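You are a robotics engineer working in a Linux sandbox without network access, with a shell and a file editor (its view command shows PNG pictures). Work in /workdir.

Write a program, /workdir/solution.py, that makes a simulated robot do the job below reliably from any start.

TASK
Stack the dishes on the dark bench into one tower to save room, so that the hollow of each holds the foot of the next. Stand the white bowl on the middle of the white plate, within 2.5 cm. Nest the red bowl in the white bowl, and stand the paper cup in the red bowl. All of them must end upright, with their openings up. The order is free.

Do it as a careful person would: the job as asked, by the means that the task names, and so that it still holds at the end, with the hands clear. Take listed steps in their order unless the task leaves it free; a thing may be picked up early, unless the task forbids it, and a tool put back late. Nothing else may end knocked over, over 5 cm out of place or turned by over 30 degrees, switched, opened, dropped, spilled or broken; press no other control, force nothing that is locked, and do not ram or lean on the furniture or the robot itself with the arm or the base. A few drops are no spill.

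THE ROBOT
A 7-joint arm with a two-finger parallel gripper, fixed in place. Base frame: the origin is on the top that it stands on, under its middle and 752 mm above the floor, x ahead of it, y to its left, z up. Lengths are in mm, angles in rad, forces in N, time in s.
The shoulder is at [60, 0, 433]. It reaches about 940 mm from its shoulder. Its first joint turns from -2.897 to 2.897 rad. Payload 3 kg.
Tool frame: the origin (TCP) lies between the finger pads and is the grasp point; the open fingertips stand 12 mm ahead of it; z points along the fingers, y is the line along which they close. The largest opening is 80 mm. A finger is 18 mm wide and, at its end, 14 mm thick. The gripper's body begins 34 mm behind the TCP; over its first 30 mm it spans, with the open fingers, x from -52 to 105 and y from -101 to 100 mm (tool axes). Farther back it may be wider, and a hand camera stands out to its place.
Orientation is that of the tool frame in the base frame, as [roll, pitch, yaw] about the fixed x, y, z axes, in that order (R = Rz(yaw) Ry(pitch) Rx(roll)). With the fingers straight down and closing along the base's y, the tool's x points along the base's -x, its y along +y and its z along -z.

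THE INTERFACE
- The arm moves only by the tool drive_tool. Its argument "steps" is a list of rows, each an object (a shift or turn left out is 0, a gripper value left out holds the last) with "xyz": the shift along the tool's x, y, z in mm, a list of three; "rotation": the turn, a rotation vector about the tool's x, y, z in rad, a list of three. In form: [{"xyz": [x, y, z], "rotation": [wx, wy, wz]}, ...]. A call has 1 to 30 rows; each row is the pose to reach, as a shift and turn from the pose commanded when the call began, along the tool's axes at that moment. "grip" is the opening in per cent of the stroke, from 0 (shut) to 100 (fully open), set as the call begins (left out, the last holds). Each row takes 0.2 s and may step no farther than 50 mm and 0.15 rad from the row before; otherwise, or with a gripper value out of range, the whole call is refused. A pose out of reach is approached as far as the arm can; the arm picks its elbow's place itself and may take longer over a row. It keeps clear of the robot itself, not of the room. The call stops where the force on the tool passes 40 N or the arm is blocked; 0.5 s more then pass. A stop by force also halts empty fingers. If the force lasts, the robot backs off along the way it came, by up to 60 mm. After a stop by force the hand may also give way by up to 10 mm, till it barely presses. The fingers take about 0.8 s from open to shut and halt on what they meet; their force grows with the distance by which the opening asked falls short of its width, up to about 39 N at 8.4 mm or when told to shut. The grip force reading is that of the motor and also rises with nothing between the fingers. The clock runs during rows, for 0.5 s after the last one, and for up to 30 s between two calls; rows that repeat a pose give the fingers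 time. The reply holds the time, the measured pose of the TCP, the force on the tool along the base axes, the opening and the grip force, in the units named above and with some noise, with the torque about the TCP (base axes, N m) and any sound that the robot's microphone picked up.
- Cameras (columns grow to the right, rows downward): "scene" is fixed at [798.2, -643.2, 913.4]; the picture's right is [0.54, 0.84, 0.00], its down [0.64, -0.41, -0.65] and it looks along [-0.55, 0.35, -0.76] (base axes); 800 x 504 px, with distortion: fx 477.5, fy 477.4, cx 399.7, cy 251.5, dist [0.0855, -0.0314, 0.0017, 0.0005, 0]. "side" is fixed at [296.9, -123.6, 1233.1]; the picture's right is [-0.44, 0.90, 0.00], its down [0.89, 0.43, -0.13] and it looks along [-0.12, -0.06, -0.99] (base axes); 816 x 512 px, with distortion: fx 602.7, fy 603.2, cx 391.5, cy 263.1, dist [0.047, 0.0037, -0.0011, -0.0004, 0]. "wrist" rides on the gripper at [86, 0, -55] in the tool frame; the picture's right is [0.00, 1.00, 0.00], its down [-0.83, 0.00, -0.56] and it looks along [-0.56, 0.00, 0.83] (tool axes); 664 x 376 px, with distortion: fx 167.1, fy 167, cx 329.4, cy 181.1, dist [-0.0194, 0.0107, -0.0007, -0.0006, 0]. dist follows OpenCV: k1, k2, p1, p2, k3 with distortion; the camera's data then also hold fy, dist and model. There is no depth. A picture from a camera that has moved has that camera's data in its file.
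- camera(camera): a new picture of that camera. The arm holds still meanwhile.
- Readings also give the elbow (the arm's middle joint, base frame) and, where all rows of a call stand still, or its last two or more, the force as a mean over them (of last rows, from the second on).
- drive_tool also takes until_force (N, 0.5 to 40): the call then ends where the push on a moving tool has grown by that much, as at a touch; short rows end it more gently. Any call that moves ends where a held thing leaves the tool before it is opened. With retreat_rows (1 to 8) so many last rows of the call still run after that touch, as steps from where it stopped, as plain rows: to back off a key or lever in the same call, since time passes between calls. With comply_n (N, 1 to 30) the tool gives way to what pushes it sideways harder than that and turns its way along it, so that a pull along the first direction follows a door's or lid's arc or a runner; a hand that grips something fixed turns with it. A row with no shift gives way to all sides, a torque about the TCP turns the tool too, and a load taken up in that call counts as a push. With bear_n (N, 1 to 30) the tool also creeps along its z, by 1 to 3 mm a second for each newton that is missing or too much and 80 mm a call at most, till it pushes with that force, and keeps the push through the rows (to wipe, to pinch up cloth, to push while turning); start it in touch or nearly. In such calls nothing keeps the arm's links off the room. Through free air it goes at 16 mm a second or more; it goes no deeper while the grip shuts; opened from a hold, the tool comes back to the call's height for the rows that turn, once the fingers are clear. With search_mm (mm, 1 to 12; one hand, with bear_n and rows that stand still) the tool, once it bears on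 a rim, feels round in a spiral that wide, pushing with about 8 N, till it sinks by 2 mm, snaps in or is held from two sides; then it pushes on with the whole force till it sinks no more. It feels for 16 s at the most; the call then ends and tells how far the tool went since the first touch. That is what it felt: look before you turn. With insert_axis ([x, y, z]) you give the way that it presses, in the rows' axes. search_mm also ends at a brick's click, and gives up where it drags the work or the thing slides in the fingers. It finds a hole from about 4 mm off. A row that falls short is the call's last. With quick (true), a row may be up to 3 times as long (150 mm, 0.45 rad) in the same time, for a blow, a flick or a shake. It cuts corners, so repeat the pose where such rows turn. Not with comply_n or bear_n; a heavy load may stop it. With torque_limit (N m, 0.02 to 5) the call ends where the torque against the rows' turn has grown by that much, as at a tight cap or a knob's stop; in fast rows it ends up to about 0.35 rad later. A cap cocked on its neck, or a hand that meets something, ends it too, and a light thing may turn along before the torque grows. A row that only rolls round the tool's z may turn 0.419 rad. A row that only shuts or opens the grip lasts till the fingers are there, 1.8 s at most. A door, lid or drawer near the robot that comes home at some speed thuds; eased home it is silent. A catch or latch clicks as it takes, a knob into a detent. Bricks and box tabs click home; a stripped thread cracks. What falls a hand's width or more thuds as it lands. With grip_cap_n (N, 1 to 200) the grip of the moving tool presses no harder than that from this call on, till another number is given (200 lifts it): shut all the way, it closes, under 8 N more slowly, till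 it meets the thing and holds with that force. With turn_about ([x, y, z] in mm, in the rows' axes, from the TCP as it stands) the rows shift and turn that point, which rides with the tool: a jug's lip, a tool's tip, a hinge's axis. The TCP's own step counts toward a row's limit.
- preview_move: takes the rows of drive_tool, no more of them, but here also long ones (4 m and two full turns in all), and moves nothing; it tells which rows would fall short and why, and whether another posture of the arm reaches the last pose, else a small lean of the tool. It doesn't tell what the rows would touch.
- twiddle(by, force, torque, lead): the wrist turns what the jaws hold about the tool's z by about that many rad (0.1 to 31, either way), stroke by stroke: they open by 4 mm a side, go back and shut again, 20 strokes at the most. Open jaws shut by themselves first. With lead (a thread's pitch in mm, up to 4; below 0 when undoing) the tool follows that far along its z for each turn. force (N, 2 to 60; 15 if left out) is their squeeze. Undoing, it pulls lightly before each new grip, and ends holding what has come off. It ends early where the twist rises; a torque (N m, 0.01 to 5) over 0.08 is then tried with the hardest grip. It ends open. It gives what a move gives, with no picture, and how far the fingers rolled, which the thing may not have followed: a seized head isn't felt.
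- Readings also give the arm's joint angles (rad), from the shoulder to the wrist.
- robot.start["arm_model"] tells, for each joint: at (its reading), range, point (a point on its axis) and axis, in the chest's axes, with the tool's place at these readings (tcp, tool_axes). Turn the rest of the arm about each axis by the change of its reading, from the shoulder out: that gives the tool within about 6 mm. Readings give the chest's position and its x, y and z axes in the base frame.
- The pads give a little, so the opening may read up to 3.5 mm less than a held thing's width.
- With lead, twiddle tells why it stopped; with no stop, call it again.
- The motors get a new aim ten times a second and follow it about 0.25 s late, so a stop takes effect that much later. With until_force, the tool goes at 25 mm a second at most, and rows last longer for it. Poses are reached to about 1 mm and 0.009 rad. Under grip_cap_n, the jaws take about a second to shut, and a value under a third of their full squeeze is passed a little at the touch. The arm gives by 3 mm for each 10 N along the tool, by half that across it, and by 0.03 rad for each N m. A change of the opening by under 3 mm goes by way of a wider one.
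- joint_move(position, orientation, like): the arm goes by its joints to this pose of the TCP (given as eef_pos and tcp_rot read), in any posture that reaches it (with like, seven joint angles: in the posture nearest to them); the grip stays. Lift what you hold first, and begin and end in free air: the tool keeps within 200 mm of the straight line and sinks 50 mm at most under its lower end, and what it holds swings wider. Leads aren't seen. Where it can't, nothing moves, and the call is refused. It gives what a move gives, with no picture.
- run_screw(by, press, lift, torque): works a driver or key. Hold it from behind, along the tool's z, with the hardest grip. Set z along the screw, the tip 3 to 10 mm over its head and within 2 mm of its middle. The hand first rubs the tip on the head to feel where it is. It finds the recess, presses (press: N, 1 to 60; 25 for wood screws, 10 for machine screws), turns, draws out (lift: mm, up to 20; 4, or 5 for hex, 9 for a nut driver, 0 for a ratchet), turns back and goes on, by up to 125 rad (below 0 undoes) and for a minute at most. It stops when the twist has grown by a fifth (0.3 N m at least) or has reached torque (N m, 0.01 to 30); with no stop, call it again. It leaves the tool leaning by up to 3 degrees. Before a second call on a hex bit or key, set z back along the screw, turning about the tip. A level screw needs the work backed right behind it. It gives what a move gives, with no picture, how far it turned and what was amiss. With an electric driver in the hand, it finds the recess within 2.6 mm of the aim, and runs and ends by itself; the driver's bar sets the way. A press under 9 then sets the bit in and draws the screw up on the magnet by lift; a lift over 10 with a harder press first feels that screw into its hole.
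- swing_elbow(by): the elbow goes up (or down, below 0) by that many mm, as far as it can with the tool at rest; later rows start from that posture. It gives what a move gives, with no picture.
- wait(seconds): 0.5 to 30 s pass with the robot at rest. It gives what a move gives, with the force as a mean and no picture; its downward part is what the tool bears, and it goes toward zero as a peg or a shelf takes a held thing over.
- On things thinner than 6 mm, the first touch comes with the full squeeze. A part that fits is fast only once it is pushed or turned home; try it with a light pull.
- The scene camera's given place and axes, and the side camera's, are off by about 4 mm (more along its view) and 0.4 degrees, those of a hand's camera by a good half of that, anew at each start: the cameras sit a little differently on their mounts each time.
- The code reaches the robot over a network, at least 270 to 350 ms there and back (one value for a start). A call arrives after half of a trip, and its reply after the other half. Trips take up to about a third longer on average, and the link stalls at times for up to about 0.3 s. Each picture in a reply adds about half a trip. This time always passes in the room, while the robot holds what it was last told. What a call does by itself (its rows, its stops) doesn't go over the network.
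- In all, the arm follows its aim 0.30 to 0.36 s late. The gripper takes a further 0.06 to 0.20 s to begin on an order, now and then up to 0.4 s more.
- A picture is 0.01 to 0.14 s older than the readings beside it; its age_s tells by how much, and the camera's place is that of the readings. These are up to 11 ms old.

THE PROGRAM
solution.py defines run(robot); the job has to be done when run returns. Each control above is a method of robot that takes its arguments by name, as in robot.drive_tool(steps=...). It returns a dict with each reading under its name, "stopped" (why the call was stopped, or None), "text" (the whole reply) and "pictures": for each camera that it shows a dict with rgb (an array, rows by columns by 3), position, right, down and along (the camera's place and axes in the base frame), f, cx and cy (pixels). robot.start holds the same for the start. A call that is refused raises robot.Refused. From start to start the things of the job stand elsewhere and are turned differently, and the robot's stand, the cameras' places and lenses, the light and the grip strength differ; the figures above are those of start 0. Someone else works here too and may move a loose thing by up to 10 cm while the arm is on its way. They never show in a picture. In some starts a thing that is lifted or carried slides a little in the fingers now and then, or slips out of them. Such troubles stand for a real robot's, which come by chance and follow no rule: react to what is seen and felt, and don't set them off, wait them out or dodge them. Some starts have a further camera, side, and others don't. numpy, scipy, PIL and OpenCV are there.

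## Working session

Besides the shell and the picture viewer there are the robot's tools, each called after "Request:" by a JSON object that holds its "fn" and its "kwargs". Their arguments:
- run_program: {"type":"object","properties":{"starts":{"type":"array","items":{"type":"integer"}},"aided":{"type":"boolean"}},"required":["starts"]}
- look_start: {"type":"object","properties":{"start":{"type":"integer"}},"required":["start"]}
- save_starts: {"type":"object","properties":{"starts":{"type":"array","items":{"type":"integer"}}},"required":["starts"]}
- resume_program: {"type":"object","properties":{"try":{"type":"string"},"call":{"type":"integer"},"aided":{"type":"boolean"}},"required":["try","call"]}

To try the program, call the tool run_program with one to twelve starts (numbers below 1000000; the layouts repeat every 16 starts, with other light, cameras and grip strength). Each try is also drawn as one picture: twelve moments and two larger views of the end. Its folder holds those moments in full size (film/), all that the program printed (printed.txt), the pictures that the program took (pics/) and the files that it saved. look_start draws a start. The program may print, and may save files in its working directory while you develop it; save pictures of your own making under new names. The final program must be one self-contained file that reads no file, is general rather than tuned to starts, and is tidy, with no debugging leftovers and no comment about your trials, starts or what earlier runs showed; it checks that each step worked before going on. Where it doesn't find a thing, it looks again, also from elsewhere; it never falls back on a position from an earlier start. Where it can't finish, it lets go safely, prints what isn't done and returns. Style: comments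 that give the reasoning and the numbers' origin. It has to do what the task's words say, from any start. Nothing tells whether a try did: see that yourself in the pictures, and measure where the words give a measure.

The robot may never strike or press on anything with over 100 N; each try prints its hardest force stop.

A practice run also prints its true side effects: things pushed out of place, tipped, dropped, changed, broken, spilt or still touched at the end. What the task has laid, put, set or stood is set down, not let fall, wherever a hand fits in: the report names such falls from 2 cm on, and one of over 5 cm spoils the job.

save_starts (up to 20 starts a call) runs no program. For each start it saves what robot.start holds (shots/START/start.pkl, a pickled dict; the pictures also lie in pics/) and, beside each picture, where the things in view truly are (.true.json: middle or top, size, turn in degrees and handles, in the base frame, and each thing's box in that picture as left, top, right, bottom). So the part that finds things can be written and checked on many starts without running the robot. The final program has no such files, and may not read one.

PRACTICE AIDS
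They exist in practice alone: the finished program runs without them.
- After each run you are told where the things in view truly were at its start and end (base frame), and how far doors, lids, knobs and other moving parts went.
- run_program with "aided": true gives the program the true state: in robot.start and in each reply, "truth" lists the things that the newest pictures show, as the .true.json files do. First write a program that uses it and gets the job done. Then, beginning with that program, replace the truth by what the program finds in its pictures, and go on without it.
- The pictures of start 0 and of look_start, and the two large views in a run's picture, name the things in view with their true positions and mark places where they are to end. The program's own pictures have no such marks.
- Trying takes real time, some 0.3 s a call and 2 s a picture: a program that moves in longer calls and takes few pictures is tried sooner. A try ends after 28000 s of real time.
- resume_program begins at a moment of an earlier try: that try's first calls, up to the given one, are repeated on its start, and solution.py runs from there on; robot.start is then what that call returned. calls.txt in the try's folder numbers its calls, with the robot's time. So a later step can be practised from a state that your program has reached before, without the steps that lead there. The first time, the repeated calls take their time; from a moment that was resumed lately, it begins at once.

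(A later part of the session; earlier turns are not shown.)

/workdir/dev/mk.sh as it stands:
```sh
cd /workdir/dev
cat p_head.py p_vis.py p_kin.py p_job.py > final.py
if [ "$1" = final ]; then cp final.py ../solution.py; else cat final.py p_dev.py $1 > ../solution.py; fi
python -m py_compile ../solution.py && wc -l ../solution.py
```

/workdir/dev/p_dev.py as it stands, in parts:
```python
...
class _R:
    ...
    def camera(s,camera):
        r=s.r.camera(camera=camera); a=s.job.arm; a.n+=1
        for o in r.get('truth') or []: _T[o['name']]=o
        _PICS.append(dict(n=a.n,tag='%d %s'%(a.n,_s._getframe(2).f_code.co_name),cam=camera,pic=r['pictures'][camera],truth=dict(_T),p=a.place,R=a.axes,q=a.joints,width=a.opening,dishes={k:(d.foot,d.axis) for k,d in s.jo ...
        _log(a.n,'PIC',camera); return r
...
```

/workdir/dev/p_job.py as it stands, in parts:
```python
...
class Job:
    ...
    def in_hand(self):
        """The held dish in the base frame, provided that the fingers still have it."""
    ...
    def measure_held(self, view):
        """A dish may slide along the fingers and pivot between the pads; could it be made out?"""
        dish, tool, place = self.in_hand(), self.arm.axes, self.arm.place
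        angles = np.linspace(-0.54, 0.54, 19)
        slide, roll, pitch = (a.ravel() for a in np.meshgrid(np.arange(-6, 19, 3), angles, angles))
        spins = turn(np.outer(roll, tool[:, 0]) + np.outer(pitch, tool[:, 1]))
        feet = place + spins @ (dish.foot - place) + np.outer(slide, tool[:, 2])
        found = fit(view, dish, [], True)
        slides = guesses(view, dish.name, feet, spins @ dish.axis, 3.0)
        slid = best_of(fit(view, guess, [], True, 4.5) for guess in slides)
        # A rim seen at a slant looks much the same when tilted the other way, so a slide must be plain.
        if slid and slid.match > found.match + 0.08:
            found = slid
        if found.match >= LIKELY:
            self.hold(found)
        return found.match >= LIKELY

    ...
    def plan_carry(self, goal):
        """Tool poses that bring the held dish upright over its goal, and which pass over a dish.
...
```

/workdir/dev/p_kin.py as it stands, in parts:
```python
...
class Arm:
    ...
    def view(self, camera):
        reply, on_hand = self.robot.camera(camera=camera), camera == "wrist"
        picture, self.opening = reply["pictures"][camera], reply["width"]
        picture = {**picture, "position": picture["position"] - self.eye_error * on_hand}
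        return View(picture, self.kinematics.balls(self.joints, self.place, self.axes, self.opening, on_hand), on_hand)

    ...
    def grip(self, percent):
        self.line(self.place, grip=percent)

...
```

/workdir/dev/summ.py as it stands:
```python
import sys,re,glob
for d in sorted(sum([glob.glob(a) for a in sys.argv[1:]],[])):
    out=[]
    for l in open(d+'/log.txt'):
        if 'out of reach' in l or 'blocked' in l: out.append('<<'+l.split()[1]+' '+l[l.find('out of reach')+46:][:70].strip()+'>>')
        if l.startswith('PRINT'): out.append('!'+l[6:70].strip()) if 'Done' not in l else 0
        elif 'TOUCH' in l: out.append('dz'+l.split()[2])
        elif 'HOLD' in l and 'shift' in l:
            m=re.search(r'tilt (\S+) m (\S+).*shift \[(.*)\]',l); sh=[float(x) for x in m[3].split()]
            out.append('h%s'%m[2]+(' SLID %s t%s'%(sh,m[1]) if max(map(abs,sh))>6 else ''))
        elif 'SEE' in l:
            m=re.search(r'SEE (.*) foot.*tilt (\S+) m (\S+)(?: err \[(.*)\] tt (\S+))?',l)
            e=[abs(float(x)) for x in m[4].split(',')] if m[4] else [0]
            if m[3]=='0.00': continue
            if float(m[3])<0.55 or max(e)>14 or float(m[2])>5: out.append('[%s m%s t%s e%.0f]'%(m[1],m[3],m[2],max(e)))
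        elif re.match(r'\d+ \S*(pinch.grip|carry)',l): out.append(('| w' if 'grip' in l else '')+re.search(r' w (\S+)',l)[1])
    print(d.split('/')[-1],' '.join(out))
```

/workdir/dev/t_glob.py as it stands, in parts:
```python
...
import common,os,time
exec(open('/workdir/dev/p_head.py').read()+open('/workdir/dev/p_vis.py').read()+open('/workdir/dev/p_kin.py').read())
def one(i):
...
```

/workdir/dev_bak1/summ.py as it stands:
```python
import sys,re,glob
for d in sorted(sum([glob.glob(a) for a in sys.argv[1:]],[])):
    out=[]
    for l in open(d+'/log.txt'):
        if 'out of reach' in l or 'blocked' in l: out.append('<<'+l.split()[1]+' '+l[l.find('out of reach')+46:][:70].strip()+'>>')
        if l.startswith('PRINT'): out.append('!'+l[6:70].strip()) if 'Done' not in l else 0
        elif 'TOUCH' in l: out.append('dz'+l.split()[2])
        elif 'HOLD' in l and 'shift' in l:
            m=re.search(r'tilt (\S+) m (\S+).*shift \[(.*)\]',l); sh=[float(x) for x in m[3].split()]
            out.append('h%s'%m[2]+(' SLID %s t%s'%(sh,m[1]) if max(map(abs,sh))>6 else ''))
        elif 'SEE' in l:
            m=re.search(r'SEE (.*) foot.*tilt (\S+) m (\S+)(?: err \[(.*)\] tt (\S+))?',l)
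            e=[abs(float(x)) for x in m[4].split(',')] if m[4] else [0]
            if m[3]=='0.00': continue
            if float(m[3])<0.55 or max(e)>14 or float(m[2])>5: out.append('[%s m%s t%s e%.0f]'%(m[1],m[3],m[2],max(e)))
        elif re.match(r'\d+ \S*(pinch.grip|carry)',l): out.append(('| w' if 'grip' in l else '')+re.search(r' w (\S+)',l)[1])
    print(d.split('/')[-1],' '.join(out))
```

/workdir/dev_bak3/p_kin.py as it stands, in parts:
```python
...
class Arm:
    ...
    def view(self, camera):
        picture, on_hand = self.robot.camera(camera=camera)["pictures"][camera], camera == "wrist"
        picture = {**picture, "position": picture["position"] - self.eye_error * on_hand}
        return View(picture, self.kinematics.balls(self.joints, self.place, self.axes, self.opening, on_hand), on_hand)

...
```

Request:
{"fn": "run_program", "kwargs": {"starts": [364,365,366,367,368,369,370,373,376,377,378,379], "aided": true}}

```text
start 364: the program crashed; ended at 1 s after 1 calls; force stops 0; side effects: none; picture: runs/034_start364/film.png
truly, at the start (base frame, mm): basting bowl middle [258.0, 540.0, 34.0], turned -73.0 degrees; serving plate middle [315.0, 181.0, 13.0], turned -12.0 degrees; dip bowl middle [424.0, -89.0, 34.0], turned -39.0 degrees; paper cup middle [191.0, -185.0, 56.0], turned 19.0 degrees
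truly, at the end (base frame, mm): basting bowl middle [258.0, 540.0, 34.0], turned -73.0 degrees; serving plate middle [315.0, 181.0, 13.0], turned -12.0 degrees; dip bowl middle [424.0, -89.0, 34.0], turned -39.0 degrees; paper cup middle [191.0, -185.0, 56.0], turned 19.0 degrees
Traceback (most recent call last):
  File "solution.py", line 1185, in run
    try: _run(_R(robot))
         ~~~~^^^^^^^^^^^
  File "solution.py", line 1136, in run
    if job.build():
       ~~~~~~~~~^^
  File "solution.py", line 1120, in build
    if not self.survey():
           ~~~~~~~~~~~^^
  File "solution.py", line 848, in survey
    views = [self.arm.view(camera) for camera in self.arm.cameras]
             ~~~~~~~~~~~~~^^^^^^^^
  File "solution.py", line 557, in view
    picture, self.opening = reply["pictures"][camera], reply["width"]
                                                       ~~~~~^^^^^^^^^
KeyError: 'width'

start 365: the program crashed; ended at 1 s after 1 calls; force stops 0; side effects: none; picture: runs/034_start365/film.png
truly, at the start (base frame, mm): basting bowl middle [18.0, -481.0, 34.0], turned 176.0 degrees; serving plate middle [224.0, -241.0, 13.0], turned -81.0 degrees; dip bowl middle [53.0, 312.0, 34.0], turned 38.0 degrees; paper cup middle [363.0, 129.0, 56.0], turned -76.0 degrees; stained sheet pan middle [742.0, -108.0, 13.0], turned 91.0 degrees; frying pot middle [738.0, -478.0, 194.0], turned 93.0 degrees
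truly, at the end (base frame, mm): basting bowl middle [18.0, -481.0, 34.0], turned 176.0 degrees; serving plate middle [224.0, -241.0, 13.0], turned -81.0 degrees; dip bowl middle [53.0, 312.0, 34.0], turned 38.0 degrees; paper cup middle [363.0, 129.0, 56.0], turned -76.0 degrees; stained sheet pan middle [742.0, -108.0, 13.0], turned 91.0 degrees; frying pot middle [738.0, -478.0, 194.0], turned 93.0 degrees
Traceback (most recent call last):
  File "solution.py", line 1185, in run
    try: _run(_R(robot))
         ~~~~^^^^^^^^^^^
  File "solution.py", line 1136, in run
    if job.build():
       ~~~~~~~~~^^
  File "solution.py", line 1120, in build
    if not self.survey():
           ~~~~~~~~~~~^^
  File "solution.py", line 848, in survey
    views = [self.arm.view(camera) for camera in self.arm.cameras]
             ~~~~~~~~~~~~~^^^^^^^^
  File "solution.py", line 557, in view
    picture, self.opening = reply["pictures"][camera], reply["width"]
                                                       ~~~~~^^^^^^^^^
KeyError: 'width'

start 366: the program crashed; ended at 1 s after 1 calls; force stops 0; side effects: none; picture: runs/034_start366/film.png
truly, at the start (base frame, mm): basting bowl middle [400.0, 49.0, 34.0], turned -74.0 degrees; serving plate middle [535.0, 295.0, 13.0], turned 53.0 degrees; dip bowl middle [683.0, 609.0, 34.0], turned 46.0 degrees; paper cup middle [750.0, 119.0, 56.0], turned -148.0 degrees
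truly, at the end (base frame, mm): basting bowl middle [400.0, 49.0, 34.0], turned -74.0 degrees; serving plate middle [535.0, 295.0, 13.0], turned 53.0 degrees; dip bowl middle [683.0, 609.0, 34.0], turned 46.0 degrees; paper cup middle [750.0, 119.0, 56.0], turned -148.0 degrees
Traceback (most recent call last):
  File "solution.py", line 1185, in run
    try: _run(_R(robot))
         ~~~~^^^^^^^^^^^
  File "solution.py", line 1136, in run
    if job.build():
       ~~~~~~~~~^^
  File "solution.py", line 1120, in build
    if not self.survey():
           ~~~~~~~~~~~^^
  File "solution.py", line 848, in survey
    views = [self.arm.view(camera) for camera in self.arm.cameras]
             ~~~~~~~~~~~~~^^^^^^^^
  File "solution.py", line 557, in view
    picture, self.opening = reply["pictures"][camera], reply["width"]
                                                       ~~~~~^^^^^^^^^
KeyError: 'width'

start 367: the program crashed; ended at 1 s after 1 calls; force stops 0; side effects: none; picture: runs/034_start367/film.png
truly, at the start (base frame, mm): basting bowl middle [189.0, -406.0, 34.0], turned 114.0 degrees; serving plate middle [358.0, -83.0, 13.0], turned -28.0 degrees; dip bowl middle [102.0, 372.0, 34.0], turned -23.0 degrees; paper cup middle [396.0, 194.0, 56.0], turned -166.0 degrees
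truly, at the end (base frame, mm): basting bowl middle [189.0, -406.0, 34.0], turned 114.0 degrees; serving plate middle [358.0, -83.0, 13.0], turned -28.0 degrees; dip bowl middle [102.0, 372.0, 34.0], turned -23.0 degrees; paper cup middle [396.0, 194.0, 56.0], turned -166.0 degrees
Traceback (most recent call last):
  File "solution.py", line 1185, in run
    try: _run(_R(robot))
         ~~~~^^^^^^^^^^^
  File "solution.py", line 1136, in run
    if job.build():
       ~~~~~~~~~^^
  File "solution.py", line 1120, in build
    if not self.survey():
           ~~~~~~~~~~~^^
  File "solution.py", line 848, in survey
    views = [self.arm.view(camera) for camera in self.arm.cameras]
             ~~~~~~~~~~~~~^^^^^^^^
  File "solution.py", line 557, in view
    picture, self.opening = reply["pictures"][camera], reply["width"]
                                                       ~~~~~^^^^^^^^^
KeyError: 'width'

start 368: the program crashed; ended at 0 s after 1 calls; force stops 0; side effects: none; picture: runs/034_start368/film.png
truly, at the start (base frame, mm): basting bowl middle [277.0, 105.0, 34.0], turned 10.0 degrees; serving plate middle [101.0, -313.0, 13.0], turned -40.0 degrees; dip bowl middle [296.0, -630.0, 34.0], turned -141.0 degrees; paper cup middle [97.0, -630.0, 56.0], turned -72.0 degrees
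truly, at the end (base frame, mm): basting bowl middle [277.0, 105.0, 34.0], turned 10.0 degrees; serving plate middle [101.0, -313.0, 13.0], turned -40.0 degrees; dip bowl middle [296.0, -630.0, 34.0], turned -141.0 degrees; paper cup middle [97.0, -630.0, 56.0], turned -72.0 degrees
Traceback (most recent call last):
  File "solution.py", line 1185, in run
    try: _run(_R(robot))
         ~~~~^^^^^^^^^^^
  File "solution.py", line 1136, in run
    if job.build():
       ~~~~~~~~~^^
  File "solution.py", line 1120, in build
    if not self.survey():
           ~~~~~~~~~~~^^
  File "solution.py", line 848, in survey
    views = [self.arm.view(camera) for camera in self.arm.cameras]
             ~~~~~~~~~~~~~^^^^^^^^
  File "solution.py", line 557, in view
    picture, self.opening = reply["pictures"][camera], reply["width"]
                                                       ~~~~~^^^^^^^^^
KeyError: 'width'

start 369: the program crashed; ended at 0 s after 1 calls; force stops 0; side effects: none; picture: runs/034_start369/film.png
truly, at the start (base frame, mm): basting bowl middle [180.0, 360.0, 34.0], turned -53.0 degrees; serving plate middle [440.0, 34.0, 13.0], turned 139.0 degrees; dip bowl middle [569.0, -201.0, 34.0], turned -63.0 degrees; paper cup middle [335.0, -145.0, 56.0], turned -140.0 degrees
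truly, at the end (base frame, mm): basting bowl middle [180.0, 360.0, 34.0], turned -53.0 degrees; serving plate middle [440.0, 34.0, 13.0], turned 139.0 degrees; dip bowl middle [569.0, -201.0, 34.0], turned -63.0 degrees; paper cup middle [335.0, -145.0, 56.0], turned -140.0 degrees
Traceback (most recent call last):
  File "solution.py", line 1185, in run
    try: _run(_R(robot))
         ~~~~^^^^^^^^^^^
  File "solution.py", line 1136, in run
    if job.build():
       ~~~~~~~~~^^
  File "solution.py", line 1120, in build
    if not self.survey():
           ~~~~~~~~~~~^^
  File "solution.py", line 848, in survey
    views = [self.arm.view(camera) for camera in self.arm.cameras]
             ~~~~~~~~~~~~~^^^^^^^^
  File "solution.py", line 557, in view
    picture, self.opening = reply["pictures"][camera], reply["width"]
                                                       ~~~~~^^^^^^^^^
KeyError: 'width'

start 370: the program crashed; ended at 1 s after 1 calls; force stops 0; side effects: none; picture: runs/034_start370/film.png
truly, at the start (base frame, mm): basting bowl middle [306.0, 157.0, 34.0], turned 9.0 degrees; serving plate middle [399.0, 448.0, 13.0], turned 122.0 degrees; dip bowl middle [649.0, 662.0, 34.0], turned -60.0 degrees; paper cup middle [705.0, 378.0, 56.0], turned 162.0 degrees
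truly, at the end (base frame, mm): basting bowl middle [306.0, 157.0, 34.0], turned 9.0 degrees; serving plate middle [399.0, 448.0, 13.0], turned 122.0 degrees; dip bowl middle [649.0, 662.0, 34.0], turned -60.0 degrees; paper cup middle [705.0, 378.0, 56.0], turned 162.0 degrees
Traceback (most recent call last):
  File "solution.py", line 1185, in run
    try: _run(_R(robot))
         ~~~~^^^^^^^^^^^
  File "solution.py", line 1136, in run
    if job.build():
       ~~~~~~~~~^^
  File "solution.py", line 1120, in build
    if not self.survey():
           ~~~~~~~~~~~^^
  File "solution.py", line 848, in survey
    views = [self.arm.view(camera) for camera in self.arm.cameras]
             ~~~~~~~~~~~~~^^^^^^^^
  File "solution.py", line 557, in view
    picture, self.opening = reply["pictures"][camera], reply["width"]
                                                       ~~~~~^^^^^^^^^
KeyError: 'width'

start 373: the program crashed; ended at 1 s after 1 calls; force stops 0; side effects: none; picture: runs/034_start373/film.png
truly, at the start (base frame, mm): basting bowl middle [57.0, 363.0, 34.0], turned 118.0 degrees; serving plate middle [318.0, 78.0, 13.0], turned -24.0 degrees; dip bowl middle [434.0, -307.0, 34.0], turned -42.0 degrees; paper cup middle [168.0, -306.0, 56.0], turned -20.0 degrees
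truly, at the end (base frame, mm): basting bowl middle [57.0, 363.0, 34.0], turned 118.0 degrees; serving plate middle [318.0, 78.0, 13.0], turned -24.0 degrees; dip bowl middle [434.0, -307.0, 34.0], turned -42.0 degrees; paper cup middle [168.0, -306.0, 56.0], turned -20.0 degrees
Traceback (most recent call last):
  File "solution.py", line 1185, in run
    try: _run(_R(robot))
         ~~~~^^^^^^^^^^^
  File "solution.py", line 1136, in run
    if job.build():
       ~~~~~~~~~^^
  File "solution.py", line 1120, in build
    if not self.survey():
           ~~~~~~~~~~~^^
  File "solution.py", line 848, in survey
    views = [self.arm.view(camera) for camera in self.arm.cameras]
             ~~~~~~~~~~~~~^^^^^^^^
  File "solution.py", line 557, in view
    picture, self.opening = reply["pictures"][camera], reply["width"]
                                                       ~~~~~^^^^^^^^^
KeyError: 'width'

start 376: the program crashed; ended at 1 s after 1 calls; force stops 0; side effects: none; picture: runs/034_start376/film.png
truly, at the start (base frame, mm): basting bowl middle [333.0, 105.0, 34.0], turned 130.0 degrees; serving plate middle [624.0, 100.0, 13.0], turned -1.0 degrees; dip bowl middle [927.0, 166.0, 34.0], turned -110.0 degrees; paper cup middle [846.0, -110.0, 56.0], turned -43.0 degrees
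truly, at the end (base frame, mm): basting bowl middle [333.0, 105.0, 34.0], turned 130.0 degrees; serving plate middle [624.0, 100.0, 13.0], turned -1.0 degrees; dip bowl middle [927.0, 166.0, 34.0], turned -110.0 degrees; paper cup middle [846.0, -110.0, 56.0], turned -43.0 degrees
Traceback (most recent call last):
  File "solution.py", line 1185, in run
    try: _run(_R(robot))
         ~~~~^^^^^^^^^^^
  File "solution.py", line 1136, in run
    if job.build():
       ~~~~~~~~~^^
  File "solution.py", line 1120, in build
    if not self.survey():
           ~~~~~~~~~~~^^
  File "solution.py", line 848, in survey
    views = [self.arm.view(camera) for camera in self.arm.cameras]
             ~~~~~~~~~~~~~^^^^^^^^
  File "solution.py", line 557, in view
    picture, self.opening = reply["pictures"][camera], reply["width"]
                                                       ~~~~~^^^^^^^^^
KeyError: 'width'

start 377: the program crashed; ended at 1 s after 1 calls; force stops 0; side effects: none; picture: runs/034_start377/film.png
truly, at the start (base frame, mm): basting bowl middle [383.0, 176.0, 34.0], turned -140.0 degrees; serving plate middle [351.0, -87.0, 13.0], turned -87.0 degrees; dip bowl middle [332.0, -449.0, 34.0], turned -92.0 degrees; paper cup middle [83.0, -417.0, 56.0], turned 156.0 degrees
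truly, at the end (base frame, mm): basting bowl middle [383.0, 176.0, 34.0], turned -140.0 degrees; serving plate middle [351.0, -87.0, 13.0], turned -87.0 degrees; dip bowl middle [332.0, -449.0, 34.0], turned -92.0 degrees; paper cup middle [83.0, -417.0, 56.0], turned 156.0 degrees
Traceback (most recent call last):
  File "solution.py", line 1185, in run
    try: _run(_R(robot))
         ~~~~^^^^^^^^^^^
  File "solution.py", line 1136, in run
    if job.build():
       ~~~~~~~~~^^
  File "solution.py", line 1120, in build
    if not self.survey():
           ~~~~~~~~~~~^^
  File "solution.py", line 848, in survey
    views = [self.arm.view(camera) for camera in self.arm.cameras]
             ~~~~~~~~~~~~~^^^^^^^^
  File "solution.py", line 557, in view
    picture, self.opening = reply["pictures"][camera], reply["width"]
                                                       ~~~~~^^^^^^^^^
KeyError: 'width'

start 378: the program crashed; ended at 1 s after 1 calls; force stops 0; side effects: none; picture: runs/034_start378/film.png
truly, at the start (base frame, mm): basting bowl middle [283.0, 317.0, 34.0], turned -141.0 degrees; serving plate middle [266.0, -31.0, 13.0], turned -101.0 degrees; dip bowl middle [391.0, -302.0, 34.0], turned 73.0 degrees; paper cup middle [121.0, -272.0, 56.0], turned 26.0 degrees
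truly, at the end (base frame, mm): basting bowl middle [283.0, 317.0, 34.0], turned -141.0 degrees; serving plate middle [266.0, -31.0, 13.0], turned -101.0 degrees; dip bowl middle [391.0, -302.0, 34.0], turned 73.0 degrees; paper cup middle [121.0, -272.0, 56.0], turned 26.0 degrees
Traceback (most recent call last):
  File "solution.py", line 1185, in run
    try: _run(_R(robot))
         ~~~~^^^^^^^^^^^
  File "solution.py", line 1136, in run
    if job.build():
       ~~~~~~~~~^^
  File "solution.py", line 1120, in build
    if not self.survey():
           ~~~~~~~~~~~^^
  File "solution.py", line 848, in survey
    views = [self.arm.view(camera) for camera in self.arm.cameras]
             ~~~~~~~~~~~~~^^^^^^^^
  File "solution.py", line 557, in view
    picture, self.opening = reply["pictures"][camera], reply["width"]
                                                       ~~~~~^^^^^^^^^
KeyError: 'width'

start 379: the program crashed; ended at 1 s after 1 calls; force stops 0; side effects: none; picture: runs/034_start379/film.png
truly, at the start (base frame, mm): basting bowl middle [876.0, 212.0, 34.0], turned 54.0 degrees; serving plate middle [432.0, 222.0, 13.0], turned 87.0 degrees; dip bowl middle [372.0, -40.0, 34.0], turned 15.0 degrees; paper cup middle [293.0, 462.0, 56.0], turned 176.0 degrees
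truly, at the end (base frame, mm): basting bowl middle [876.0, 212.0, 34.0], turned 54.0 degrees; serving plate middle [432.0, 222.0, 13.0], turned 87.0 degrees; dip bowl middle [372.0, -40.0, 34.0], turned 15.0 degrees; paper cup middle [293.0, 462.0, 56.0], turned 176.0 degrees
Traceback (most recent call last):
  File "solution.py", line 1185, in run
    try: _run(_R(robot))
         ~~~~^^^^^^^^^^^
  File "solution.py", line 1136, in run
    if job.build():
       ~~~~~~~~~^^
  File "solution.py", line 1120, in build
    if not self.survey():
           ~~~~~~~~~~~^^
  File "solution.py", line 848, in survey
    views = [self.arm.view(camera) for camera in self.arm.cameras]
             ~~~~~~~~~~~~~^^^^^^^^
  File "solution.py", line 557, in view
    picture, self.opening = reply["pictures"][camera], reply["width"]
                                                       ~~~~~^^^^^^^^^
KeyError: 'width'
```

```bash
cd /workdir && python - <<'EOF'
def sub(path, old, new):
    s=open(path).read()
    assert s.count(old)==1,(path,old,s.count(old))
    open(path,'w').write(s.replace(old,new))
K='dev/p_kin.py'; J='dev/p_job.py'; V='dev/p_vis.py'
sub(K,"""        reply, on_hand = self.robot.camera(camera=camera), camera == "wrist"
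        picture, self.opening = reply["pictures"][camera], reply["width"]
""","""        picture, on_hand = self.robot.camera(camera=camera)["pictures"][camera], camera == "wrist"
""")
sub(J,"""            self.in_hand()
            self.measure_held(self.arm.view("wrist"))
            places, tools, _ = self.plan_carry(goal)
""","""            self.in_hand()
            if not self.measure_held(self.arm.view("wrist")):
                self.arm.grip(0)   # a new reading of the opening tells whether it is still there
            places, tools, _ = self.plan_carry(goal)
""")
EOF
sh dev/mk.sh
```

```text
1186 ../solution.py
```

Request:
{"fn": "run_program", "kwargs": {"starts": [364], "aided": true}}

```text
start 364: the program ran to its end; ended at 138 s after 59 calls; force stops 0; side effects: none; picture: runs/035_start364/film.png
truly, at the start (base frame, mm): basting bowl middle [258.0, 540.0, 34.0], turned -73.0 degrees; serving plate middle [315.0, 181.0, 13.0], turned -12.0 degrees; dip bowl middle [424.0, -89.0, 34.0], turned -39.0 degrees; paper cup middle [191.0, -185.0, 56.0], turned 19.0 degrees
truly, at the end (base frame, mm): basting bowl middle [317.0, 185.0, 39.0], turned -101.0 degrees; serving plate middle [315.0, 181.0, 13.0], turned -12.0 degrees; dip bowl middle [314.0, 185.0, 64.0], turned 13.0 degrees; paper cup middle [315.0, 182.0, 94.0], turned 116.0 degrees
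truly, parts that move: yellow lighter trigger slides from 0 (shut) to 9 (open) mm: -0 at the start, -0 to -0 on the way, -0 at the end
Done: plate, white bowl, red bowl and paper cup stand in one tower.
```

Request:
{"fn": "run_program", "kwargs": {"starts": [365,366,367,368,369,370,373,376,377,378,379,380], "aided": true}}

```text
start 365: the program ran to its end; ended at 154 s after 58 calls; force stops 0; side effects: none; picture: runs/036_start365/film.png
truly, at the start (base frame, mm): basting bowl middle [18.0, -481.0, 34.0], turned 176.0 degrees; serving plate middle [224.0, -241.0, 13.0], turned -81.0 degrees; dip bowl middle [53.0, 312.0, 34.0], turned 38.0 degrees; paper cup middle [363.0, 129.0, 56.0], turned -76.0 degrees; stained sheet pan middle [742.0, -108.0, 13.0], turned 91.0 degrees; frying pot middle [738.0, -478.0, 194.0], turned 93.0 degrees
truly, at the end (base frame, mm): basting bowl middle [226.0, -240.0, 39.0], turned -139.0 degrees; serving plate middle [224.0, -241.0, 13.0], turned -81.0 degrees; dip bowl middle [225.0, -237.0, 64.0], turned -107.0 degrees; paper cup middle [226.0, -236.0, 94.0], turned -152.0 degrees; lifting hook middle [418.0, -578.0, 7.0], turned -94.0 degrees
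truly, parts that move: yellow lighter trigger slides from 0 (shut) to 9 (open) mm: -0 at the start, -0 to -0 on the way, -0 at the end
Done: plate, white bowl, red bowl and paper cup stand in one tower.

start 366: the program ran to its end; ended at 123 s after 54 calls; force stops 0; side effects: none; picture: runs/036_start366/film.png
truly, at the start (base frame, mm): basting bowl middle [400.0, 49.0, 34.0], turned -74.0 degrees; serving plate middle [535.0, 295.0, 13.0], turned 53.0 degrees; dip bowl middle [683.0, 609.0, 34.0], turned 46.0 degrees; paper cup middle [750.0, 119.0, 56.0], turned -148.0 degrees
truly, at the end (base frame, mm): basting bowl middle [535.0, 293.0, 39.0], turned -51.0 degrees; serving plate middle [535.0, 295.0, 13.0], turned 53.0 degrees; dip bowl middle [537.0, 293.0, 64.0], turned 35.0 degrees; paper cup middle [536.0, 292.0, 94.0], turned -126.0 degrees
truly, parts that move: yellow lighter trigger slides from 0 (shut) to 9 (open) mm: -0 at the start, -0 to -0 on the way, -0 at the end
Done: plate, white bowl, red bowl and paper cup stand in one tower.

start 367: the program ran to its end; ended at 144 s after 57 calls; force stops 0; side effects: none; picture: runs/036_start367/film.png
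truly, at the start (base frame, mm): basting bowl middle [189.0, -406.0, 34.0], turned 114.0 degrees; serving plate middle [358.0, -83.0, 13.0], turned -28.0 degrees; dip bowl middle [102.0, 372.0, 34.0], turned -23.0 degrees; paper cup middle [396.0, 194.0, 56.0], turned -166.0 degrees
truly, at the end (base frame, mm): basting bowl middle [359.0, -83.0, 39.0], turned 164.0 degrees; serving plate middle [358.0, -83.0, 13.0], turned -28.0 degrees; dip bowl middle [357.0, -82.0, 64.0], turned -125.0 degrees; paper cup middle [358.0, -81.0, 94.0], turned 149.0 degrees; lifting hook middle [468.0, -528.0, 7.0], turned -94.0 degrees
truly, parts that move: yellow lighter trigger slides from 0 (shut) to 9 (open) mm: -0 at the start, -0 to -0 on the way, -0 at the end
Done: plate, white bowl, red bowl and paper cup stand in one tower.

start 368: the program ran to its end; ended at 155 s after 65 calls; force stops 0; side effects: none; picture: runs/036_start368/film.png
truly, at the start (base frame, mm): basting bowl middle [277.0, 105.0, 34.0], turned 10.0 degrees; serving plate middle [101.0, -313.0, 13.0], turned -40.0 degrees; dip bowl middle [296.0, -630.0, 34.0], turned -141.0 degrees; paper cup middle [97.0, -630.0, 56.0], turned -72.0 degrees
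truly, at the end (base frame, mm): basting bowl middle [105.0, -313.0, 39.0], turned -86.0 degrees; serving plate middle [101.0, -313.0, 13.0], turned -40.0 degrees; dip bowl middle [102.0, -313.0, 64.0], turned -151.0 degrees; paper cup middle [102.0, -312.0, 94.0], turned -69.0 degrees
truly, parts that move: yellow lighter trigger slides from 0 (shut) to 9 (open) mm: -0 at the start, -0 to -0 on the way, -0 at the end
Setback: a move ended early (out of reach).
Done: plate, white bowl, red bowl and paper cup stand in one tower.

start 369: the program ran to its end; ended at 123 s after 55 calls; force stops 0; side effects: none; picture: runs/036_start369/film.png
truly, at the start (base frame, mm): basting bowl middle [180.0, 360.0, 34.0], turned -53.0 degrees; serving plate middle [440.0, 34.0, 13.0], turned 139.0 degrees; dip bowl middle [569.0, -201.0, 34.0], turned -63.0 degrees; paper cup middle [335.0, -145.0, 56.0], turned -140.0 degrees
truly, at the end (base frame, mm): basting bowl middle [441.0, 36.0, 39.0], turned -117.0 degrees; serving plate middle [440.0, 34.0, 13.0], turned 139.0 degrees; dip bowl middle [438.0, 37.0, 64.0], turned -39.0 degrees; paper cup middle [440.0, 35.0, 94.0], turned -110.0 degrees
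truly, parts that move: yellow lighter trigger slides from 0 (shut) to 9 (open) mm: -0 at the start, -0 to -0 on the way, -0 at the end
Done: plate, white bowl, red bowl and paper cup stand in one tower.

start 370: the program ran to its end; ended at 128 s after 54 calls; force stops 0; side effects: none; picture: runs/036_start370/film.png
truly, at the start (base frame, mm): basting bowl middle [306.0, 157.0, 34.0], turned 9.0 degrees; serving plate middle [399.0, 448.0, 13.0], turned 122.0 degrees; dip bowl middle [649.0, 662.0, 34.0], turned -60.0 degrees; paper cup middle [705.0, 378.0, 56.0], turned 162.0 degrees
truly, at the end (base frame, mm): basting bowl middle [400.0, 444.0, 39.0], turned 31.0 degrees; serving plate middle [399.0, 448.0, 13.0], turned 122.0 degrees; dip bowl middle [401.0, 447.0, 64.0], turned -45.0 degrees; paper cup middle [405.0, 448.0, 94.0], turned -171.0 degrees
truly, parts that move: yellow lighter trigger slides from 0 (shut) to 9 (open) mm: -0 at the start, -0 to -0 on the way, -0 at the end
Done: plate, white bowl, red bowl and paper cup stand in one tower.

start 373: the program ran to its end; ended at 253 s after 99 calls; force stops 0; side effects: none; picture: runs/036_start373/film.png
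truly, at the start (base frame, mm): basting bowl middle [57.0, 363.0, 34.0], turned 118.0 degrees; serving plate middle [318.0, 78.0, 13.0], turned -24.0 degrees; dip bowl middle [434.0, -307.0, 34.0], turned -42.0 degrees; paper cup middle [168.0, -306.0, 56.0], turned -20.0 degrees
truly, at the end (base frame, mm): basting bowl middle [318.0, 79.0, 39.0], turned 47.0 degrees; serving plate middle [318.0, 78.0, 13.0], turned -24.0 degrees; dip bowl middle [317.0, 79.0, 64.0], turned 15.0 degrees; paper cup middle [313.0, 82.0, 94.0], turned 64.0 degrees
truly, parts that move: yellow lighter trigger slides from 0 (shut) to 9 (open) mm: -0 at the start, -0 to -0 on the way, -0 at the end
Setback: the red bowl doesn't go down into its place.
Done: plate, white bowl, red bowl and paper cup stand in one tower.

start 376: the program ran to its end; ended at 155 s after 67 calls; force stops 0; side effects: none; picture: runs/036_start376/film.png
truly, at the start (base frame, mm): basting bowl middle [333.0, 105.0, 34.0], turned 130.0 degrees; serving plate middle [624.0, 100.0, 13.0], turned -1.0 degrees; dip bowl middle [927.0, 166.0, 34.0], turned -110.0 degrees; paper cup middle [846.0, -110.0, 56.0], turned -43.0 degrees
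truly, at the end (base frame, mm): basting bowl middle [623.0, 99.0, 39.0], turned 122.0 degrees; serving plate middle [624.0, 100.0, 13.0], turned -1.0 degrees; dip bowl middle [623.0, 99.0, 64.0], turned -112.0 degrees; paper cup middle [622.0, 100.0, 94.0], turned -28.0 degrees
truly, parts that move: yellow lighter trigger slides from 0 (shut) to 9 (open) mm: -0 at the start, -0 to -0 on the way, -0 at the end
Setback: a finger met something at the red bowl.
Done: plate, white bowl, red bowl and paper cup stand in one tower.

start 377: the program ran to its end; ended at 141 s after 60 calls; force stops 0; side effects: none; picture: runs/036_start377/film.png
truly, at the start (base frame, mm): basting bowl middle [383.0, 176.0, 34.0], turned -140.0 degrees; serving plate middle [351.0, -87.0, 13.0], turned -87.0 degrees; dip bowl middle [332.0, -449.0, 34.0], turned -92.0 degrees; paper cup middle [83.0, -417.0, 56.0], turned 156.0 degrees
truly, at the end (base frame, mm): basting bowl middle [349.0, -88.0, 39.0], turned 174.0 degrees; serving plate middle [351.0, -87.0, 13.0], turned -87.0 degrees; dip bowl middle [351.0, -89.0, 64.0], turned -59.0 degrees; paper cup middle [352.0, -91.0, 94.0], turned -133.0 degrees
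truly, parts that move: yellow lighter trigger slides from 0 (shut) to 9 (open) mm: -0 at the start, -0 to -0 on the way, -0 at the end
Done: plate, white bowl, red bowl and paper cup stand in one tower.

start 378: the program ran to its end; ended at 147 s after 61 calls; force stops 0; side effects: none; picture: runs/036_start378/film.png
truly, at the start (base frame, mm): basting bowl middle [283.0, 317.0, 34.0], turned -141.0 degrees; serving plate middle [266.0, -31.0, 13.0], turned -101.0 degrees; dip bowl middle [391.0, -302.0, 34.0], turned 73.0 degrees; paper cup middle [121.0, -272.0, 56.0], turned 26.0 degrees
truly, at the end (base frame, mm): basting bowl middle [267.0, -30.0, 39.0], turned 154.0 degrees; serving plate middle [266.0, -31.0, 13.0], turned -101.0 degrees; dip bowl middle [267.0, -29.0, 64.0], turned 107.0 degrees; paper cup middle [267.0, -30.0, 94.0], turned 96.0 degrees
truly, parts that move: yellow lighter trigger slides from 0 (shut) to 9 (open) mm: -0 at the start, -0 to -0 on the way, -0 at the end
Done: plate, white bowl, red bowl and paper cup stand in one tower.

start 379: the program ran to its end; ended at 135 s after 60 calls; force stops 0; side effects: none; picture: runs/036_start379/film.png
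truly, at the start (base frame, mm): basting bowl middle [876.0, 212.0, 34.0], turned 54.0 degrees; serving plate middle [432.0, 222.0, 13.0], turned 87.0 degrees; dip bowl middle [372.0, -40.0, 34.0], turned 15.0 degrees; paper cup middle [293.0, 462.0, 56.0], turned 176.0 degrees
truly, at the end (base frame, mm): basting bowl middle [433.0, 221.0, 39.0], turned 133.0 degrees; serving plate middle [432.0, 222.0, 13.0], turned 87.0 degrees; dip bowl middle [434.0, 218.0, 64.0], turned 55.0 degrees; paper cup middle [434.0, 219.0, 94.0], turned 147.0 degrees
truly, parts that move: yellow lighter trigger slides from 0 (shut) to 9 (open) mm: -0 at the start, -0 to -0 on the way, -0 at the end
Done: plate, white bowl, red bowl and paper cup stand in one tower.

start 380: the program ran to its end; ended at 134 s after 56 calls; force stops 0; side effects: none; picture: runs/036_start380/film.png
truly, at the start (base frame, mm): basting bowl middle [258.0, 540.0, 34.0], turned -73.0 degrees; serving plate middle [315.0, 181.0, 13.0], turned -12.0 degrees; dip bowl middle [424.0, -89.0, 34.0], turned -39.0 degrees; paper cup middle [191.0, -185.0, 56.0], turned 19.0 degrees; lifting hook middle [-68.0, 728.0, 7.0], turned 86.0 degrees
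truly, at the end (base frame, mm): basting bowl middle [315.0, 180.0, 39.0], turned -107.0 degrees; serving plate middle [315.0, 181.0, 13.0], turned -12.0 degrees; dip bowl middle [313.0, 178.0, 64.0], turned 14.0 degrees; paper cup middle [309.0, 180.0, 94.0], turned 111.0 degrees
Done: plate, white bowl, red bowl and paper cup stand in one tower.
```

```bash
cd /workdir && python dev/summ.py 'runs/036_*' | cut -c1-700; echo; grep -n -B12 -A8 "PRINT Setback" runs/036_start368/log.txt | grep -v "best" | cut -c1-260
```

```text
036_start365 | w9.9 9.9 h0.73 9.9 h0.82 dz1.0 | w9.8 9.8 h0.80 9.8 h0.85 dz7.3 | w4.0 3.9 h0.78 dz-0.8
036_start366 [plate m0.90 t0.0 e14] [white bowl m0.93 t0.0 e16] | w10.2 10.2 h0.83 10.2 h0.83 dz0.5 | w11.5 11.5 h0.75 11.5 h0.74 dz4.5 | w4.4 4.4 h0.80 dz-1.2
036_start367 | w11.5 11.1 h0.87 11.1 h0.83 dz0.6 | w11.5 11.5 h0.92 11.5 h0.82 dz7.3 | w3.2 3.0 h0.77 dz-1.2
036_start368 [plate m0.95 t0.0 e18] [paper cup m0.90 t0.0 e15] | w10.1 10.1 h0.77 SLID [6.9, -0.7, 0.6] t1.2 10.1 h0.69 dz2.0 <<advance.approach : row 2 (row 2: the arm is stretched; short by 28.0 mm and 0.0 rad)']>> <<Setback: >> !Setback: a move ended early (out of reach). <<let_go.withdraw : row 2 (row 2: the arm is stretched; short by 15.0 mm and 0.0 rad)']>> | w11.1 11.0 h0.83 11.0 h0.88 dz10.2 | w3.3 3.2 h0.81 dz-1.1
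036_start369 | w10.6 10.2 h0.86 10.2 h0.74 dz0.9 | w11.4 11.4 h0.73 11.4 h0.90 dz7.8 | w4.4 4.4 h0.81 dz-1.7
036_start370 [plate m0.98 t0.0 e14] [white bowl m0.92 t0.0 e17] | w10.6 10.2 h0.78 10.2 h0.78 dz2.8 | w11.8 11.8 h0.77 11.8 h0.83 dz7.4 | w3.4 2.8 h0.77 dz2.2
036_start373 [plate m0.98 t0.0 e16] [white bowl m0.94 t0.0 e16] | w11.5 11.5 h0.84 11.5 h0.80 dz0.7 | w9.9 12.7 h0.87 SLID [8.0, -38.4, 8.0] t27.4 12.7 h0.83 dz22.2 12.6 h0.85 12.6 h0.85 dz21.5 12.6 h0.86 12.6 h0.85 dz22.2 12.6 h0.85 12.6 h0.85 dz22.3 !Setback: the red bowl doesn't go down into its place. 11.3 h0.78 11.3 h0.86 dz1.6 | w9.9 9.9 h0.80 9.9 h0.80 dz6.2 | w3.0 2.9 h0.82 dz-2.1
036_start376 | w10.1 10.1 h0.69 10.1 h0.81 dz1.2 !Setback: a finger met something at the red bowl. | w11.3 11.3 h0.84 11.3 h0.84 dz6.7 | w3.8 3.8 h0.78 dz-1.2
036_start377 [paper cup m0.88 t0.0 e14] | w9.7 9.7 h0.79 9.7 h0.79 dz0.7 | w9.8 9.8 h0.83 9.8 h0.85 dz6.7 | w3.2 3.2 h0.68 dz-1.5
036_start378 | w10.2 10.2 h0.73 10.2 h0.82 dz0.6 | w11.1 11.1 h0.80 11.1 h0.86 dz7.1 | w3.7 3.5 h0.68 dz-1.2
036_start379 | w11.3 11.3 h0.74 11.3 h0.78 dz0.5 | w11.5 11.5 h0.86 11.5 h0.88 dz8.3 | w3.8 3.8 h0.82 dz-1.4
036_start380 | w10.6 10.6 h0.83 10.6 h0.70 dz1.2 | w10.7 10.7 h0.85 10.7 h0.78 dz8.6 | w3.3 3.3 h0.79 dz1.8

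52-22 advance.release.grip 62.7 [74.9, -377.0, 59.5] F [0.16, 0.13, -0.6] T [0.01, -0.02, -0.02] w 24.1 0.1 [-0.94, 0.65, -0.48, 2.44, 0.93, 0.58, -1.83]  
53-23 advance.release.withdraw 64.3 [69.2, -387.6, 102.2] F [1.0, -0.2, -0.7] T [0.01, 0.02, 0.04] w 24.1 0.2 [-0.87, 0.54, -0.59, 2.47, 0.8, 0.64, -1.74]  
54-24 advance.release.withdraw 65.6 [69.0, -389.4, 152.6] F [-0.4, -0.7, 0.0] T [-0.01, 0.02, -0.02] w 47.9 0.0 [-0.78, 0.38, -0.72, 2.52, 0.62, 0.7, -1.61]  
55-   SEE white bowl foot [99.3, -312.4, 5.0] tilt 0.0 m 0.00 err [0.3, -19.4, -48.0] tt 1
56-25 PIC wrist
57-   SEE plate foot [98.7, -313.1, 0.0] tilt 0.0 m 0.98 err [-2.3, -0.1, 0.0] tt 0
58-   SEE white bowl foot [102.9, -313.0, 5.0] tilt 0.0 m 0.70 err [-2.1, -0.0, 0.0] tt 0
59-26 advance.approach.travel 71.2 [270.6, -716.5, 153.3] F [0.4, 0.5, -0.1] T [0.01, -0.01, 0.0] w 47.9 0.0 [-1.26, 1.37, -0.21, 0.52, 0.34, 1.53, -1.18]  
60-27 PIC wrist
61-   SEE red bowl foot [292.5, -630.7, 0.8] tilt 0.1 m 0.92 err [-3.5, -0.7, 0.8] tt 0
62-   SEE red bowl foot [292.5, -630.7, 0.0] tilt 0.1 m 0.92 err [-3.5, -0.7, -0.0] tt 0
63-28 advance.approach 73.2 [272.4, -714.0, 126.5] F [0.0, -0.3, -0.2] T [0.01, -0.03, -0.02] w 47.9 0.1 [-1.31, 1.41, -0.03, 0.51, 0.16, 1.49, -1.13]  ['out of reach, approached as far as the arm can: row 2 (row 2: the arm is stretched; short by 28.0 mm and 0
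64:PRINT Setback: a move ended early (out of reach).
65-29 let_go.withdraw 74.5 [271.1, -715.7, 141.2] F [0.0, 0.1, -0.4] T [-0.01, 0.01, 0.0] w 47.9 0.0 [-1.32, 1.44, -0.02, 0.41, 0.16, 1.56, -1.13]  ['out of reach, approached as far as the arm can: row 2 (row 2: the arm is stretched; short by 15.0 mm and 0.0 r
66-30 let_go.withdraw 76.0 [271.1, -716.1, 190.8] F [-0.6, 0.0, 0.1] T [0.03, 0.02, 0.03] w 47.9 0.2 [-1.3, 1.24, -0.04, 0.66, 0.17, 1.51, -1.14]  
67-31 let_go.repose 80.1 [167.6, -364.3, 450.2] F [-0.3, -0.6, -0.3] T [0.02, 0.04, 0.02] w 47.9 0.0 [-1.27, -0.54, -0.01, 2.55, -0.0, 1.13, 0.01]  
68-32 advance.approach.travel 84.9 [382.5, -673.7, 158.0] F [0.9, 0.0, -0.4] T [-0.02, 0.0, -0.05] w 47.9 0.1 [-1.07, 1.23, -0.02, 0.76, -0.17, 1.39, 0.98]  
69-33 PIC wrist
70-   SEE red bowl foot [295.0, -626.3, -0.9] tilt 0.9 m 0.84 err [-0.9, 3.2, -0.9] tt 0
71-   SEE red bowl foot [295.0, -626.3, 0.0] tilt 0.9 m 0.84 err [-0.9, 3.2, -0.0] tt 0
72-34 advance.approach 87.0 [372.7, -662.2, 97.1] F [-0.3, -0.7, -0.5] T [-0.02, 0.01, 0.0] w 47.9 0.0 [-1.07, 1.26, -0.02, 0.87, -0.17, 1.25, 1.0]  
```

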